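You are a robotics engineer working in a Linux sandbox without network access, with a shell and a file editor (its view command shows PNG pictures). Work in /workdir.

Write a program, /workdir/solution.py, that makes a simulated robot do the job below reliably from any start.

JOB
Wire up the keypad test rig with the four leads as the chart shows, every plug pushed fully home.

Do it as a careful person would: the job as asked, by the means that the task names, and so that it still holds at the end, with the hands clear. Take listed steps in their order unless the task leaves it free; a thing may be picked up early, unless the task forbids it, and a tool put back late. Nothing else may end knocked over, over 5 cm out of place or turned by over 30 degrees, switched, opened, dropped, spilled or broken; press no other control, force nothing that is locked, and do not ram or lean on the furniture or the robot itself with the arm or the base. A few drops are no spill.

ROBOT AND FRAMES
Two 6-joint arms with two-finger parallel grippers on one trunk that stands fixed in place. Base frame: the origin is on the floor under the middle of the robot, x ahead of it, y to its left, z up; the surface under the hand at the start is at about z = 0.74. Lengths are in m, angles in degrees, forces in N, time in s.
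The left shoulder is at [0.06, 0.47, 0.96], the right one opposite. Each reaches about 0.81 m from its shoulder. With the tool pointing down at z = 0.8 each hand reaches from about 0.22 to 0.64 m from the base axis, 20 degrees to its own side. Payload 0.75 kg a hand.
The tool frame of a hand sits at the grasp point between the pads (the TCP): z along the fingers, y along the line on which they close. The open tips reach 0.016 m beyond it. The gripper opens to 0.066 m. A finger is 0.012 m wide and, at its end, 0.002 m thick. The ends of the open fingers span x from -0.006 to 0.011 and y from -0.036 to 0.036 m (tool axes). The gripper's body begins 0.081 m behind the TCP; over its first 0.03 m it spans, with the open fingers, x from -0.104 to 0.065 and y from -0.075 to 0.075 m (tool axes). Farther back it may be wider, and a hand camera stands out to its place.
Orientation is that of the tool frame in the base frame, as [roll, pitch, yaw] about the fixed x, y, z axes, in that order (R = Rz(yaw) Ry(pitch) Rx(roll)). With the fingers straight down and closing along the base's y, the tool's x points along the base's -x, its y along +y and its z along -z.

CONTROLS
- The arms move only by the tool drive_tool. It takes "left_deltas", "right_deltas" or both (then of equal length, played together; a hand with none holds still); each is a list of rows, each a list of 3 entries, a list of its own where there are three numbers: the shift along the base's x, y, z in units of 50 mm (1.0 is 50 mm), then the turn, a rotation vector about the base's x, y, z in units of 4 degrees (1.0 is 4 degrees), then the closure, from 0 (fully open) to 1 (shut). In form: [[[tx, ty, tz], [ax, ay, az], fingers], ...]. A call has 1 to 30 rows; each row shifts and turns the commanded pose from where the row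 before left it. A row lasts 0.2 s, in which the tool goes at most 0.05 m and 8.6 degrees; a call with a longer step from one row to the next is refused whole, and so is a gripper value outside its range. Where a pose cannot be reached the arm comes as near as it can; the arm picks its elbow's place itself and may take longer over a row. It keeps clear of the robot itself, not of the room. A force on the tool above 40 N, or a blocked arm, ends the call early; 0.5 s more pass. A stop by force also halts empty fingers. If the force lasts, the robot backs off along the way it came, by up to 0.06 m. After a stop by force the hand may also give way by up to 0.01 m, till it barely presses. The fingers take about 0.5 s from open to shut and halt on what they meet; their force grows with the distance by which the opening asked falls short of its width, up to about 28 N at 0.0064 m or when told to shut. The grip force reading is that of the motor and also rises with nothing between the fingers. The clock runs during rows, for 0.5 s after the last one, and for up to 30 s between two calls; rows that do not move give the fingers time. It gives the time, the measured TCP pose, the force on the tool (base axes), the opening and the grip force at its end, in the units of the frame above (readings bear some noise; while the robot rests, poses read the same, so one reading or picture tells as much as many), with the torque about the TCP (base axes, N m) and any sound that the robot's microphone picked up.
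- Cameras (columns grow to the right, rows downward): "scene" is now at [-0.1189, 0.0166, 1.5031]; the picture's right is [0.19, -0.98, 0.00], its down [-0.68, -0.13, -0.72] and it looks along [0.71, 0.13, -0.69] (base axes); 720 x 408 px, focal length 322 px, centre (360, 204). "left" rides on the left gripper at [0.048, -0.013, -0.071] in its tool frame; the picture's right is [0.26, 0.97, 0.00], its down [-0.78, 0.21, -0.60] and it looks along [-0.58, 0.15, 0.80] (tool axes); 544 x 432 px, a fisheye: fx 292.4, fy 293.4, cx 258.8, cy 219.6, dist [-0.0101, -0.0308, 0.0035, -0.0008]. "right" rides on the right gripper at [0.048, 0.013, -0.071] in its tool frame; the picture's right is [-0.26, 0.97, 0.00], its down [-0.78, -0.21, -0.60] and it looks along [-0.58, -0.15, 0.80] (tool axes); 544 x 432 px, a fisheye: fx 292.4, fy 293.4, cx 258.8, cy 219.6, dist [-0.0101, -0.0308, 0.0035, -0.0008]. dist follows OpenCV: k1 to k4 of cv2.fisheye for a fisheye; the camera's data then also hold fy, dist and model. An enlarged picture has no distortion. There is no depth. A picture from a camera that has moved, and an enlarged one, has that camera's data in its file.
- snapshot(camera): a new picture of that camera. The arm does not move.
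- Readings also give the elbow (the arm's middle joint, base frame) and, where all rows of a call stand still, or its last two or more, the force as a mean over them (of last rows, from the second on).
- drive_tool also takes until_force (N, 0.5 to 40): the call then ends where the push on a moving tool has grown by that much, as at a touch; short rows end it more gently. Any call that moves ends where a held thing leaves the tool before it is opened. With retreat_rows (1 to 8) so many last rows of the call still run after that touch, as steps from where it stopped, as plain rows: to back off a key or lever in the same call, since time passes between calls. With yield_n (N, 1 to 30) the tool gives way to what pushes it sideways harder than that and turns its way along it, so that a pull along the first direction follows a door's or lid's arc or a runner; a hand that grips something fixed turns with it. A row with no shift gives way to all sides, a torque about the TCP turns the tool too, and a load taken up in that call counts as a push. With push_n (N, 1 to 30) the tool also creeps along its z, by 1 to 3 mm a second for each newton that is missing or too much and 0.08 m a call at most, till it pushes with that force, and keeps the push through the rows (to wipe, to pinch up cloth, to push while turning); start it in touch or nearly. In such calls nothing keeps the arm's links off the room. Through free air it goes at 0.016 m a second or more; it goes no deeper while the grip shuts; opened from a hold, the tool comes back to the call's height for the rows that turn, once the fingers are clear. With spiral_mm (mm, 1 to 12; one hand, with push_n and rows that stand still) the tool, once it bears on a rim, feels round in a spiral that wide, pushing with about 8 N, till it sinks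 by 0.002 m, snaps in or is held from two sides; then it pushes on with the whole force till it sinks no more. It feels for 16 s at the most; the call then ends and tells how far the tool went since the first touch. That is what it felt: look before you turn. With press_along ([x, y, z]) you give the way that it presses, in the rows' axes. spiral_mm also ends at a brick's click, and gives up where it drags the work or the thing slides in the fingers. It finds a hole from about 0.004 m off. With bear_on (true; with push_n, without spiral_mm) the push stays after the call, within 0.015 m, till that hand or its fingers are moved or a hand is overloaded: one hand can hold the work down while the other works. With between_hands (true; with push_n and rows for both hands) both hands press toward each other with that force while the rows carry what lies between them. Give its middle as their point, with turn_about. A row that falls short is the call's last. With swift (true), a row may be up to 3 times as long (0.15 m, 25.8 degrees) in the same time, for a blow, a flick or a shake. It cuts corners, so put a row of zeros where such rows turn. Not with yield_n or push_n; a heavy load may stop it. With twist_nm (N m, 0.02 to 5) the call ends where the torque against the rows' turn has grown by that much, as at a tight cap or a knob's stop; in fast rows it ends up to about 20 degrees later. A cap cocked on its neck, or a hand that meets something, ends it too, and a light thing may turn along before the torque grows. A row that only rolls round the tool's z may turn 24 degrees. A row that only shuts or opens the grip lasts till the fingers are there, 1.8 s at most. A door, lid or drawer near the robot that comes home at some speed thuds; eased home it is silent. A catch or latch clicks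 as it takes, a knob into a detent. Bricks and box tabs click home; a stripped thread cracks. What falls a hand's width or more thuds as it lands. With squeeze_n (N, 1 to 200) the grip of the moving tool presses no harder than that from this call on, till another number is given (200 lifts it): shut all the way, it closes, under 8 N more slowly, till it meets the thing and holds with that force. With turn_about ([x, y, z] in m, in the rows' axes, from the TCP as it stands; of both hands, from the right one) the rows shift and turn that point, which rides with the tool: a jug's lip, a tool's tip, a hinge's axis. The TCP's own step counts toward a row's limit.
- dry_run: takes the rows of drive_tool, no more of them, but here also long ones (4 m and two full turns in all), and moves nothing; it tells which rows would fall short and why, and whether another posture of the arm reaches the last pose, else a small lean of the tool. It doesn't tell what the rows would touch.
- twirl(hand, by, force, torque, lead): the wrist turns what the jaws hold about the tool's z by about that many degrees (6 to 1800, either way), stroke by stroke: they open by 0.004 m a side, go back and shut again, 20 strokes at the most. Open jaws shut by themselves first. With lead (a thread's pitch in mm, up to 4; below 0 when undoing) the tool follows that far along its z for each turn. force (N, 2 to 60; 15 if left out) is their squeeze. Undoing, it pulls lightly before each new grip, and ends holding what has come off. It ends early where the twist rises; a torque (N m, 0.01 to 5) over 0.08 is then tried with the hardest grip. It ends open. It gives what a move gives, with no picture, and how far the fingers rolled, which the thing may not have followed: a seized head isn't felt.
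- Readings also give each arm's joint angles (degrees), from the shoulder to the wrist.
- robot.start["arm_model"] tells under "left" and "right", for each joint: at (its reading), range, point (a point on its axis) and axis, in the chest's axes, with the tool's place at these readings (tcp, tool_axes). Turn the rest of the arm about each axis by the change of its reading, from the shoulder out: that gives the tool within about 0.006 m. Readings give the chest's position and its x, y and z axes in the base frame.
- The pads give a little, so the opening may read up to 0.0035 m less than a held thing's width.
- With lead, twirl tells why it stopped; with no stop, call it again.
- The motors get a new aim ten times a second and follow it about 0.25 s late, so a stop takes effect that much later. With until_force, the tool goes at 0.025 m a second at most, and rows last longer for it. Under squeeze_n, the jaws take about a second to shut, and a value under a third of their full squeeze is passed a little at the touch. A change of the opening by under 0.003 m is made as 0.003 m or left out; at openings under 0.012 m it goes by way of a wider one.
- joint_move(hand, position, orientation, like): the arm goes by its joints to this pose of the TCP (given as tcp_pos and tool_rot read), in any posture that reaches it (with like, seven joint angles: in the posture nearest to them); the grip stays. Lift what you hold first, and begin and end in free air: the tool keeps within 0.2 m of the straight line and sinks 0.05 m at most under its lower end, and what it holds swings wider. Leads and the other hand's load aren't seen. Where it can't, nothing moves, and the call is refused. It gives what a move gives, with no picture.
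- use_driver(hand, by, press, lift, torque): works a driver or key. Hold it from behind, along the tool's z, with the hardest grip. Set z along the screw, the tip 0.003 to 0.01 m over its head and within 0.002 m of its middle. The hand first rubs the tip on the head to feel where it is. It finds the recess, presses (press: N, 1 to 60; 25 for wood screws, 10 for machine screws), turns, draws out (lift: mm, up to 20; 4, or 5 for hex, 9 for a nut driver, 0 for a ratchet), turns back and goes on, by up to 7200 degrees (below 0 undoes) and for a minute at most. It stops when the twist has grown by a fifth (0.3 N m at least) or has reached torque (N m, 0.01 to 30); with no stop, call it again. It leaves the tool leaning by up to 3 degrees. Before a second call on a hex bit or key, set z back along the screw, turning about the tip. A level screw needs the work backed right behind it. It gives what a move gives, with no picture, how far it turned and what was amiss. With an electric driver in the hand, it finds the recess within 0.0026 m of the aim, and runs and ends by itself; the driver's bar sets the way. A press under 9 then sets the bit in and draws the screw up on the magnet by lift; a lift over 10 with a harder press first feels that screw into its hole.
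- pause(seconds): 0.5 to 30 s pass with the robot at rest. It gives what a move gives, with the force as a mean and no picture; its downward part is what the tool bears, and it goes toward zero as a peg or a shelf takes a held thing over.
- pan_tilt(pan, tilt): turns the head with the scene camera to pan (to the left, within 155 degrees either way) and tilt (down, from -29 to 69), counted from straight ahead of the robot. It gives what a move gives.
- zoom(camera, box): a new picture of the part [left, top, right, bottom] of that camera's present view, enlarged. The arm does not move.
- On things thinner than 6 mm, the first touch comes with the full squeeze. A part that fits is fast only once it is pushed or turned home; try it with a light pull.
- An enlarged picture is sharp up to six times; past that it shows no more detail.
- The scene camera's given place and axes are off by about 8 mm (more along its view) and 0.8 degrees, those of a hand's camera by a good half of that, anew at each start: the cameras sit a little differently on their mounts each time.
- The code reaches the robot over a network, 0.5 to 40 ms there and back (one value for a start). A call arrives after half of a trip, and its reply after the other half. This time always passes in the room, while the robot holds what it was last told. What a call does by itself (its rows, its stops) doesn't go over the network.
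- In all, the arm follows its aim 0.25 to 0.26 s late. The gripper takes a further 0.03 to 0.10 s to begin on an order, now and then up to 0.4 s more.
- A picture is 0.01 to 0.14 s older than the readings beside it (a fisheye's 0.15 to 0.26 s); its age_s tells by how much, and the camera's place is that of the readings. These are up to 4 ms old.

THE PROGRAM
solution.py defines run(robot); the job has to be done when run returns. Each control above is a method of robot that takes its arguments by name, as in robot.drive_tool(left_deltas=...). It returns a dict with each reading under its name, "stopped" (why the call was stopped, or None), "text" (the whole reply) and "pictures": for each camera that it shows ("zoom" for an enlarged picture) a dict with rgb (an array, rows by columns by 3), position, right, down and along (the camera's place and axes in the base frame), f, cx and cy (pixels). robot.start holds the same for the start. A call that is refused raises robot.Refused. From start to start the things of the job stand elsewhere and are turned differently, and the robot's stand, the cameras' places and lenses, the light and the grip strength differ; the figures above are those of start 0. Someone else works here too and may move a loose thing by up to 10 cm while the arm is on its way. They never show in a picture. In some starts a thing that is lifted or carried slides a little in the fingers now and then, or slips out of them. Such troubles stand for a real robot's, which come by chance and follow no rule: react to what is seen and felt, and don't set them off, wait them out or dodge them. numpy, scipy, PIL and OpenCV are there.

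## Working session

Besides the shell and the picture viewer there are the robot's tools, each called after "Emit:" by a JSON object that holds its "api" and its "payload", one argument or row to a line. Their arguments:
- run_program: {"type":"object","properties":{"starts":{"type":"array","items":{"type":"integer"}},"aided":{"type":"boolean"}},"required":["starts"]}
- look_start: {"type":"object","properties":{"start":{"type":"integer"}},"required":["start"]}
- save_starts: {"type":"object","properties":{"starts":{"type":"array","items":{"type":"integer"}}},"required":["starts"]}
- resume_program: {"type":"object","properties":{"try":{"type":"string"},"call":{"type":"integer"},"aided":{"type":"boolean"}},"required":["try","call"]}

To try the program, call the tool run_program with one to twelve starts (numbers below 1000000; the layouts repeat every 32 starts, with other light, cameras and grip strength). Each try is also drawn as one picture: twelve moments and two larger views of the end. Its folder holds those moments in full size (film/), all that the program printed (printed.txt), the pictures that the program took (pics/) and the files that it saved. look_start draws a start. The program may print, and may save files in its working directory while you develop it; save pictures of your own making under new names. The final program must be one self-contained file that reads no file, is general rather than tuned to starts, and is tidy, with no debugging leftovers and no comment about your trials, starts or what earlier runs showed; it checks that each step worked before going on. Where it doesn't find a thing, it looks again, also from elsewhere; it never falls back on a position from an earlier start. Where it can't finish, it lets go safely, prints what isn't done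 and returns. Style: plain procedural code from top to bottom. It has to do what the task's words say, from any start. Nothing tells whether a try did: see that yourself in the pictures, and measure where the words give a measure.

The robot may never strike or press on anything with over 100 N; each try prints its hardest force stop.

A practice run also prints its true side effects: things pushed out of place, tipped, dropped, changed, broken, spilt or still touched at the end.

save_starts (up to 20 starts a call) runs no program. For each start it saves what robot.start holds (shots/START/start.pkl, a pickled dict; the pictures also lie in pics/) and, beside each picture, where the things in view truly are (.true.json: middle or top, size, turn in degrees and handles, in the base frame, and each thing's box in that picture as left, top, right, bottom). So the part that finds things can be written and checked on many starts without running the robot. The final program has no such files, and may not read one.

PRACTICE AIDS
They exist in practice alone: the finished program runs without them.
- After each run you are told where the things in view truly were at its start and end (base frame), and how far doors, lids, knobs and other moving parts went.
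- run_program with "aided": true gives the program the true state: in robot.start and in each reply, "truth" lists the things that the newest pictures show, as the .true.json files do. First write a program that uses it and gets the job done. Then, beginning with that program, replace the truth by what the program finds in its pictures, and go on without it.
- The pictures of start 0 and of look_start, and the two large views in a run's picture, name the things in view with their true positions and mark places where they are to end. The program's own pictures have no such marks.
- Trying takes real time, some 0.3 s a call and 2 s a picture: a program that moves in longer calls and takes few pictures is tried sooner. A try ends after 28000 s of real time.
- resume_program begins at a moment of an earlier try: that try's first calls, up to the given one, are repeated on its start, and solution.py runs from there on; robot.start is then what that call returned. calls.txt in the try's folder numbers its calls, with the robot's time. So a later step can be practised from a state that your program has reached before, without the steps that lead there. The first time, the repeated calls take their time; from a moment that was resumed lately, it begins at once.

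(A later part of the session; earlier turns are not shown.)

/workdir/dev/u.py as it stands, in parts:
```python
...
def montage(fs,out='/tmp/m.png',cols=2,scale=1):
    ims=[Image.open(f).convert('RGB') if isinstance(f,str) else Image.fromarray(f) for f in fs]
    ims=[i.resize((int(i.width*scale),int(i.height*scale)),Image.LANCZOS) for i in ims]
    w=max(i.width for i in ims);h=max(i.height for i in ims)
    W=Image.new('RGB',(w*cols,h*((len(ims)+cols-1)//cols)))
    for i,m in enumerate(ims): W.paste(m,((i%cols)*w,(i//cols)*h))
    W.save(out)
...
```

Emit:
{"api": "run_program", "payload": {
  "starts": [2,3,5,7,14,15]
}}

```text
start 2: the program ran to its end; ended at 99 s after 76 calls; force stops 0; side effects: none; picture: runs/038_start2/film.png
truly, at the start (base frame, m): red lead middle [0.477, 0.123, 0.743]; red plug middle [0.455, 0.303, 0.746], turned 5.0 degrees; red plug middle [0.499, -0.057, 0.746], turned -173.0 degrees; yellow lead middle [0.463, 0.035, 0.744]; yellow plug middle [0.509, 0.269, 0.746], turned -9.0 degrees; yellow plug middle [0.435, -0.202, 0.746], turned 176.0 degrees; green lead middle [0.393, 0.116, 0.743]; green plug middle [0.355, 0.352, 0.746], turned 9.0 degrees; green plug middle [0.43, -0.12, 0.746], turned -171.0 degrees; blue lead middle [0.325, 0.058, 0.742]; blue plug middle [0.297, 0.33, 0.746], turned 6.0 degrees; blue plug middle [0.351, -0.214, 0.746], turned -174.0 degrees
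truly, at the end (base frame, m): red lead middle [0.476, 0.123, 0.743]; red plug middle [0.455, 0.303, 0.746], turned 3.0 degrees; red plug middle [0.499, -0.057, 0.746], turned -174.0 degrees; yellow lead middle [0.329, 0.102, 0.745]; yellow plug middle [0.41, 0.227, 0.747], turned -94.0 degrees; yellow plug middle [0.409, -0.105, 0.746], turned -149.0 degrees; green lead middle [0.37, 0.148, 0.743]; green plug middle [0.35, 0.379, 0.746], turned 16.0 degrees; green plug middle [0.379, -0.074, 0.746], turned -147.0 degrees; blue lead middle [0.324, 0.065, 0.742]; blue plug middle [0.297, 0.338, 0.746], turned 6.0 degrees; blue plug middle [0.35, -0.207, 0.746], turned -175.0 degrees; top frame middle [0.46, -0.442, 0.761], turned -90.0 degrees; green membrane middle [0.46, -0.53, 0.757], turned -90.0 degrees; parts rest middle [0.46, -0.53, 0.748], turned -90.0 degrees; blue dome sheet middle [0.46, -0.618, 0.759], turned -90.0 degrees
  45.5  * step yellow tug -1.46 [-39.49 100.51] [-20.  22. -12.] 0.03 [-221.35  160.14]

start 3: the program ran to its end; ended at 156 s after 137 calls; force stops 0; side effects: none; picture: runs/038_start3/film.png
truly, at the start (base frame, m): red lead middle [0.402, 0.269, 0.743]; red plug middle [0.395, 0.45, 0.746], turned 5.0 degrees; red plug middle [0.414, 0.088, 0.746], turned -170.0 degrees; yellow lead middle [0.422, 0.134, 0.743]; yellow plug middle [0.436, 0.372, 0.746], turned -4.0 degrees; yellow plug middle [0.41, -0.104, 0.746], turned 177.0 degrees; green lead middle [0.375, 0.142, 0.743]; green plug middle [0.372, 0.381, 0.746], turned 1.0 degrees; green plug middle [0.378, -0.097, 0.746], turned -179.0 degrees; blue lead middle [0.262, 0.185, 0.742]; blue plug middle [0.261, 0.459, 0.746], turned 0.0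 degrees; blue plug middle [0.263, -0.088, 0.746], turned -180.0 degrees
truly, at the end (base frame, m): red lead middle [0.402, 0.269, 0.743]; red plug middle [0.395, 0.45, 0.746], turned 5.0 degrees; red plug middle [0.414, 0.088, 0.746], turned -170.0 degrees; yellow lead middle [0.422, 0.134, 0.743]; yellow plug middle [0.436, 0.372, 0.746], turned -4.0 degrees; yellow plug middle [0.41, -0.104, 0.746], turned 177.0 degrees; green lead middle [0.375, 0.142, 0.743]; green plug middle [0.372, 0.381, 0.746], turned 1.0 degrees; green plug middle [0.378, -0.097, 0.746], turned -179.0 degrees; blue lead middle [0.315, 0.303, 0.751]; blue plug middle [0.462, 0.493, 0.785], turned -91.0 degrees; blue plug middle [0.265, 0.039, 0.746], turned 178.0 degrees; top frame middle [0.41, -0.342, 0.761], turned -90.0 degrees; green membrane middle [0.41, -0.43, 0.757], turned -90.0 degrees; parts rest middle [0.41, -0.43, 0.748], turned -90.0 degrees; blue dome sheet middle [0.41, -0.518, 0.759], turned -90.0 degrees
  46.1  * step blue connect 4.22 [-214.29  306.86] [ 8. 20. 16.] A [-195.88  259.53]
  96.6  * pushed A False [-0.22 -1.63 -1.86] [-3.5 -0.6 -2.5]
 132.7  * pushed A True [14.39 -0.77  0.77] [-7.5 -4.8 11.6]

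start 5: the program ran to its end; ended at 102 s after 76 calls; force stops 0; side effects: none; picture: runs/038_start5/film.png
truly, at the start (base frame, m): red lead middle [0.416, 0.028, 0.743]; red plug middle [0.432, 0.209, 0.746], turned -5.0 degrees; red plug middle [0.401, -0.153, 0.746], turned 175.0 degrees; yellow lead middle [0.476, 0.072, 0.743]; yellow plug middle [0.49, 0.31, 0.746], turned -3.0 degrees; yellow plug middle [0.462, -0.166, 0.746], turned 177.0 degrees; green lead middle [0.364, 0.091, 0.743]; green plug middle [0.373, 0.33, 0.746], turned -2.0 degrees; green plug middle [0.356, -0.148, 0.746], turned 178.0 degrees; blue lead middle [0.281, 0.093, 0.742]; blue plug middle [0.264, 0.366, 0.746], turned 3.0 degrees; blue plug middle [0.297, -0.18, 0.746], turned -177.0 degrees
truly, at the end (base frame, m): red lead middle [0.416, 0.028, 0.743]; red plug middle [0.432, 0.209, 0.746], turned -5.0 degrees; red plug middle [0.401, -0.153, 0.746], turned 175.0 degrees; yellow lead middle [0.385, 0.098, 0.745]; yellow plug middle [0.414, 0.281, 0.747], turned -73.0 degrees; yellow plug middle [0.46, -0.121, 0.746], turned -166.0 degrees; green lead middle [0.364, 0.091, 0.742]; green plug middle [0.373, 0.33, 0.746], turned -2.0 degrees; green plug middle [0.356, -0.148, 0.746], turned 178.0 degrees; blue lead middle [0.281, 0.093, 0.742]; blue plug middle [0.264, 0.366, 0.746], turned 3.0 degrees; blue plug middle [0.297, -0.18, 0.746], turned -177.0 degrees; top frame middle [0.46, -0.442, 0.761], turned -90.0 degrees; green membrane middle [0.46, -0.53, 0.757], turned -90.0 degrees; parts rest middle [0.46, -0.53, 0.748], turned -90.0 degrees; blue dome sheet middle [0.46, -0.618, 0.759], turned -90.0 degrees
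  45.5  * step yellow tug -1.41 [-40.55 199.36] [-40.  22. -12.] 0.03 [-161.36  200.  ]

start 7: the program ran to its end; ended at 100 s after 76 calls; force stops 0; side effects: none; picture: runs/038_start7/film.png
truly, at the start (base frame, m): red lead middle [0.426, 0.088, 0.745]; red plug middle [0.406, 0.268, 0.746], turned 14.0 degrees; red plug middle [0.408, -0.09, 0.746], turned 166.0 degrees; yellow lead middle [0.394, 0.12, 0.743]; yellow plug middle [0.435, 0.354, 0.746], turned -5.0 degrees; yellow plug middle [0.365, -0.115, 0.746], turned 179.0 degrees; green lead middle [0.34, 0.111, 0.743]; green plug middle [0.385, 0.346, 0.746], turned -11.0 degrees; green plug middle [0.295, -0.124, 0.746], turned 169.0 degrees; blue lead middle [0.279, 0.27, 0.742]; blue plug middle [0.282, 0.544, 0.746], turned -1.0 degrees; blue plug middle [0.276, -0.003, 0.746], turned 179.0 degrees
truly, at the end (base frame, m): red lead middle [0.409, 0.066, 0.745]; red plug middle [0.372, 0.239, 0.747], turned 2.0 degrees; red plug middle [0.402, -0.102, 0.746], turned 155.0 degrees; yellow lead middle [0.332, -0.028, 0.745]; yellow plug middle [0.389, 0.196, 0.746], turned -20.0 degrees; yellow plug middle [0.396, -0.23, 0.746], turned -128.0 degrees; green lead middle [0.34, 0.109, 0.743]; green plug middle [0.384, 0.344, 0.746], turned -11.0 degrees; green plug middle [0.293, -0.126, 0.746], turned 166.0 degrees; blue lead middle [0.279, 0.27, 0.742]; blue plug middle [0.282, 0.544, 0.746], turned -1.0 degrees; blue plug middle [0.276, -0.003, 0.746], turned 179.0 degrees; top frame middle [0.41, -0.392, 0.761], turned -90.0 degrees; green membrane middle [0.41, -0.48, 0.757], turned -90.0 degrees; parts rest middle [0.41, -0.48, 0.748], turned -90.0 degrees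; blue dome sheet middle [0.41, -0.568, 0.759], turned -90.0 degrees
  44.7  * step yellow tug -1.21 [-83.01  59.22] [ 0. 22.  0.] 0.02 [-160.51 -101.26]

start 14: the program ran to its end; ended at 108 s after 79 calls; force stops 0; side effects: none; picture: runs/038_start14/film.png
truly, at the start (base frame, m): red lead middle [0.405, 0.157, 0.744]; red plug middle [0.393, 0.337, 0.746], turned 8.0 degrees; red plug middle [0.383, -0.022, 0.746], turned 170.0 degrees; yellow lead middle [0.402, 0.087, 0.743]; yellow plug middle [0.361, 0.32, 0.746], turned 5.0 degrees; yellow plug middle [0.444, -0.145, 0.746], turned -170.0 degrees; green lead middle [0.341, 0.272, 0.743]; green plug middle [0.363, 0.509, 0.746], turned -5.0 degrees; green plug middle [0.324, 0.033, 0.746], turned 175.0 degrees; blue lead middle [0.239, 0.213, 0.742]; blue plug middle [0.225, 0.486, 0.746], turned 3.0 degrees; blue plug middle [0.253, -0.06, 0.746], turned -177.0 degrees; wiring chart middle [0.759, 0.2, 0.99], turned -90.0 degrees
truly, at the end (base frame, m): red lead middle [0.405, 0.157, 0.744]; red plug middle [0.393, 0.337, 0.746], turned 8.0 degrees; red plug middle [0.383, -0.022, 0.746], turned 170.0 degrees; yellow lead middle [0.402, 0.087, 0.743]; yellow plug middle [0.361, 0.32, 0.746], turned 5.0 degrees; yellow plug middle [0.444, -0.145, 0.746], turned -170.0 degrees; green lead middle [0.341, 0.272, 0.743]; green plug middle [0.363, 0.509, 0.746], turned -5.0 degrees; green plug middle [0.324, 0.033, 0.746], turned 175.0 degrees; blue lead middle [0.304, 0.373, 0.742]; blue plug middle [0.312, 0.641, 0.746], turned 20.0 degrees; blue plug middle [0.258, 0.104, 0.746], turned 171.0 degrees; top frame middle [0.41, -0.342, 0.761], turned -90.0 degrees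; green membrane middle [0.41, -0.43, 0.757], turned -90.0 degrees; parts rest middle [0.41, -0.43, 0.748], turned -90.0 degrees; blue dome sheet middle [0.41, -0.518, 0.759], turned -90.0 degrees
  44.7  * step blue tug 0.23 [-249.21  275.81] [20. 22. 22.] 0.03 [-133.63  440.65]

start 15: the program ran to its end; ended at 95 s after 76 calls; force stops 0; side effects: none; picture: runs/038_start15/film.png
truly, at the start (base frame, m): red lead middle [0.491, 0.059, 0.743]; red plug middle [0.503, 0.24, 0.746], turned -7.0 degrees; red plug middle [0.495, -0.123, 0.746], turned -176.0 degrees; yellow lead middle [0.385, 0.192, 0.743]; yellow plug middle [0.37, 0.43, 0.746], turned 3.0 degrees; yellow plug middle [0.399, -0.046, 0.746], turned -177.0 degrees; green lead middle [0.447, 0.074, 0.743]; green plug middle [0.484, 0.31, 0.746], turned -8.0 degrees; green plug middle [0.411, -0.162, 0.746], turned 171.0 degrees; blue lead middle [0.342, 0.228, 0.742]; blue plug middle [0.35, 0.501, 0.746], turned -2.0 degrees; blue plug middle [0.333, -0.046, 0.746], turned 178.0 degrees
truly, at the end (base frame, m): red lead middle [0.483, 0.065, 0.743]; red plug middle [0.514, 0.241, 0.746], turned -18.0 degrees; red plug middle [0.495, -0.115, 0.746], turned -171.0 degrees; yellow lead middle [0.385, 0.192, 0.743]; yellow plug middle [0.37, 0.43, 0.746], turned 3.0 degrees; yellow plug middle [0.399, -0.046, 0.746], turned -177.0 degrees; green lead middle [0.447, 0.074, 0.743]; green plug middle [0.484, 0.31, 0.746], turned -8.0 degrees; green plug middle [0.411, -0.162, 0.746], turned 171.0 degrees; blue lead middle [0.342, 0.228, 0.742]; blue plug middle [0.35, 0.501, 0.746], turned -2.0 degrees; blue plug middle [0.333, -0.046, 0.746], turned 178.0 degrees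; top frame middle [0.46, -0.442, 0.761], turned -90.0 degrees; green membrane middle [0.46, -0.53, 0.757], turned -90.0 degrees; parts rest middle [0.46, -0.53, 0.748], turned -90.0 degrees; blue dome sheet middle [0.46, -0.618, 0.759], turned -90.0 degrees
  45.0  * step red tug -1.21 [-33.84 112.86] [-40.  22. -12.] 0.03 [-163.33  241.68]
```

```bash
cd /workdir/dev; for s in 2 5 7 14 15; do echo == $s; awk '/\* step/{f=1} f' ../runs/038_start$s/log.txt | cut -c1-160 | grep -v "  cable 25\|survey"; done; python3 -c "
from u import *
import glob
ims=[]
for s in (2,3,5,7,14,15):
    fs=sorted(glob.glob('../runs/038_start%d/m*.png'%s))
    ims.append(fs[1])
ims+=sorted(glob.glob('../runs/038_start14/m*.png'))[2:]
ims+=sorted(glob.glob('../runs/038_start2/m*.png'))[2:]
montage(ims,cols=2,scale=.9)
"
```

```text
== 2
  45.5  * step yellow tug -1.46 [-39.49 100.51] [-20.  22. -12.] 0.03 [-221.35  160.14]
  59.7    touch 8.10 [-38.01 101.28 -23.34] [-11.2  10.6  11.3]
  61.6    touch 0.00 [-37.81 101.08 -23.34] [-7.1  5.6 10.1]
  61.6    aside -2.25 [ 55.65  22.07 -12.08] [-37.81 101.08 -23.34] [-7.1  5.6 10.1]
  64.8    touch 0.00 [-37.71 100.88 -24.74] [-8.8  8.9  8.3]
  65.6    preload [-37.61 100.98 -24.84] [-10.6   8.5  16.5]
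  66.9    cable gap 0.0028 [-38.51 101.48 -25.74] [-8.1  6.9 17.1]
  72.2    carried 0.0025
  74.1    touch 13.70 [-220.81  158.88  -24.34] [0.9 0.  5. ]
  76.0    touch 1.40 [-220.61  158.78  -25.74] [-1.2  0.5 10.2]
== 5
  45.5  * step yellow tug -1.41 [-40.55 199.36] [-40.  22. -12.] 0.03 [-161.36  200.  ]
  59.3    touch 10.40 [-39.6  199.99 -25.09] [-11.5   5.   14.8]
  61.2    touch 0.00 [-39.5  199.99 -25.09] [-9.2  4.5 14.5]
  61.2    aside -1.61 [ 43.43  22.29 -12.21] [-39.5  199.99 -25.09] [-9.2  4.5 14.5]
  64.9    touch 0.00 [-39.5  199.99 -26.99] [-11.1   4.7  11. ]
  65.6    preload [-38.9  200.09 -27.09] [-6.4  1.8 16.7]
  71.5    cable gap 0.0044 [-39.5  200.99 -28.19] [-9.1  3.4 18.5]
  75.6    carried 0.0027
  77.6    touch 13.00 [-159.9   201.79  -26.49] [-4.7  4.7 11.8]
  79.5    touch 0.10 [-159.9   201.49  -26.59] [-5.3  4.2  8.9]
== 7
  44.7  * step yellow tug -1.21 [-83.01  59.22] [ 0. 22.  0.] 0.02 [-160.51 -101.26]
  59.1    touch 13.20 [-76.7   52.48 -27.85] [-9.9  8.9 13.4]
  61.0    touch 0.00 [-76.7   52.48 -27.85] [-7.8  6.6 10.1]
  61.0    aside -0.14 [88.3  21.66  0.02] [-76.7   52.48 -27.85] [-7.8  6.6 10.1]
  64.2    touch 0.00 [-74.6   52.28 -28.05] [ 0.3 -1.1  8.5]
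  65.0    preload [-74.5   52.18 -28.15] [-0.8  0.7 16.5]
  66.3    cable gap 0.0027 [-73.2   51.48 -28.35] [-3.1  0.5 15.1]
  71.4    carried 0.0023
  73.3    touch 7.40 [-160.2   -96.62  -27.05] [-2.   4.9 10.9]
  75.2    touch 0.00 [-160.2   -96.62  -27.05] [-2.1  5.8  9. ]
== 14
  44.7  * step blue tug 0.23 [-249.21  275.81] [20. 22. 22.] 0.03 [-133.63  440.65]
  60.9    touch 5.50 [-242.3   277.74  -21.75] [-1.6  0.4  4.4]
  62.8    touch 3.20 [-242.8   277.84  -24.95] [ 0.1  0.6 11.1]
  64.7    touch 0.00 [-242.7   277.84  -24.95] [-1.   0.8  7.5]
  64.7    aside -1.36 [117.64  22.05  22.15] [-242.7   277.84  -24.95] [-1.   0.8  7.5]
  68.0    touch 1.70 [-244.    278.24  -27.55] [-3.3  0.9 12.1]
  69.9    touch 0.00 [-243.9   278.24  -27.55] [-1.3  0.3 12.2]
  70.6    preload [-243.5   278.54  -27.95] [-1.9  0.6 26.2]
  71.9    cable gap 0.0026 [-242.3   278.64  -29.65] [ 0.4  0.1 21.1]
  77.2    carried 0.0024
  79.1    touch 12.40 [-138.1   436.04  -28.25] [-7.8 -2.8  8.5]
  81.0    touch 0.10 [-138.1   436.14  -28.35] [-6.4 -2.8  9.2]
== 15
  45.0  * step red tug -1.21 [-33.84 112.86] [-40.  22. -12.] 0.03 [-163.33  241.68]
  58.5    touch 8.60 [-30.92 113.7  -22.68] [-7.7  4.6 12.8]
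  60.5    touch 0.00 [-31.12 113.8  -22.68] [-5.1  4.1  9.6]
  60.5    aside -3.24 [ 41.96  22.57 -12.2 ] [-31.12 113.8  -22.68] [-5.1  4.1  9.6]
  63.7    touch 0.00 [-30.72 113.1  -24.48] [-3.4  1.5  7.5]
  64.4    preload [-30.62 113.2  -24.48] [-6.5  4.1 15.7]
  65.7    cable gap 0.0016 [-29.82 112.1  -25.28] [-4.9  3.5 12.7]
  67.5  STOP stopped in row 4 (left hand): the held thing left the tool; the commanded pose is now the 
  67.5    carried 0.0000
  69.4    touch 15.40 [-44.82 119.3  -26.18] [-5.3  4.4  7.6]
  71.3    touch 0.00 [-44.82 119.3  -26.18] [-8.2  6.8  8.2]
```

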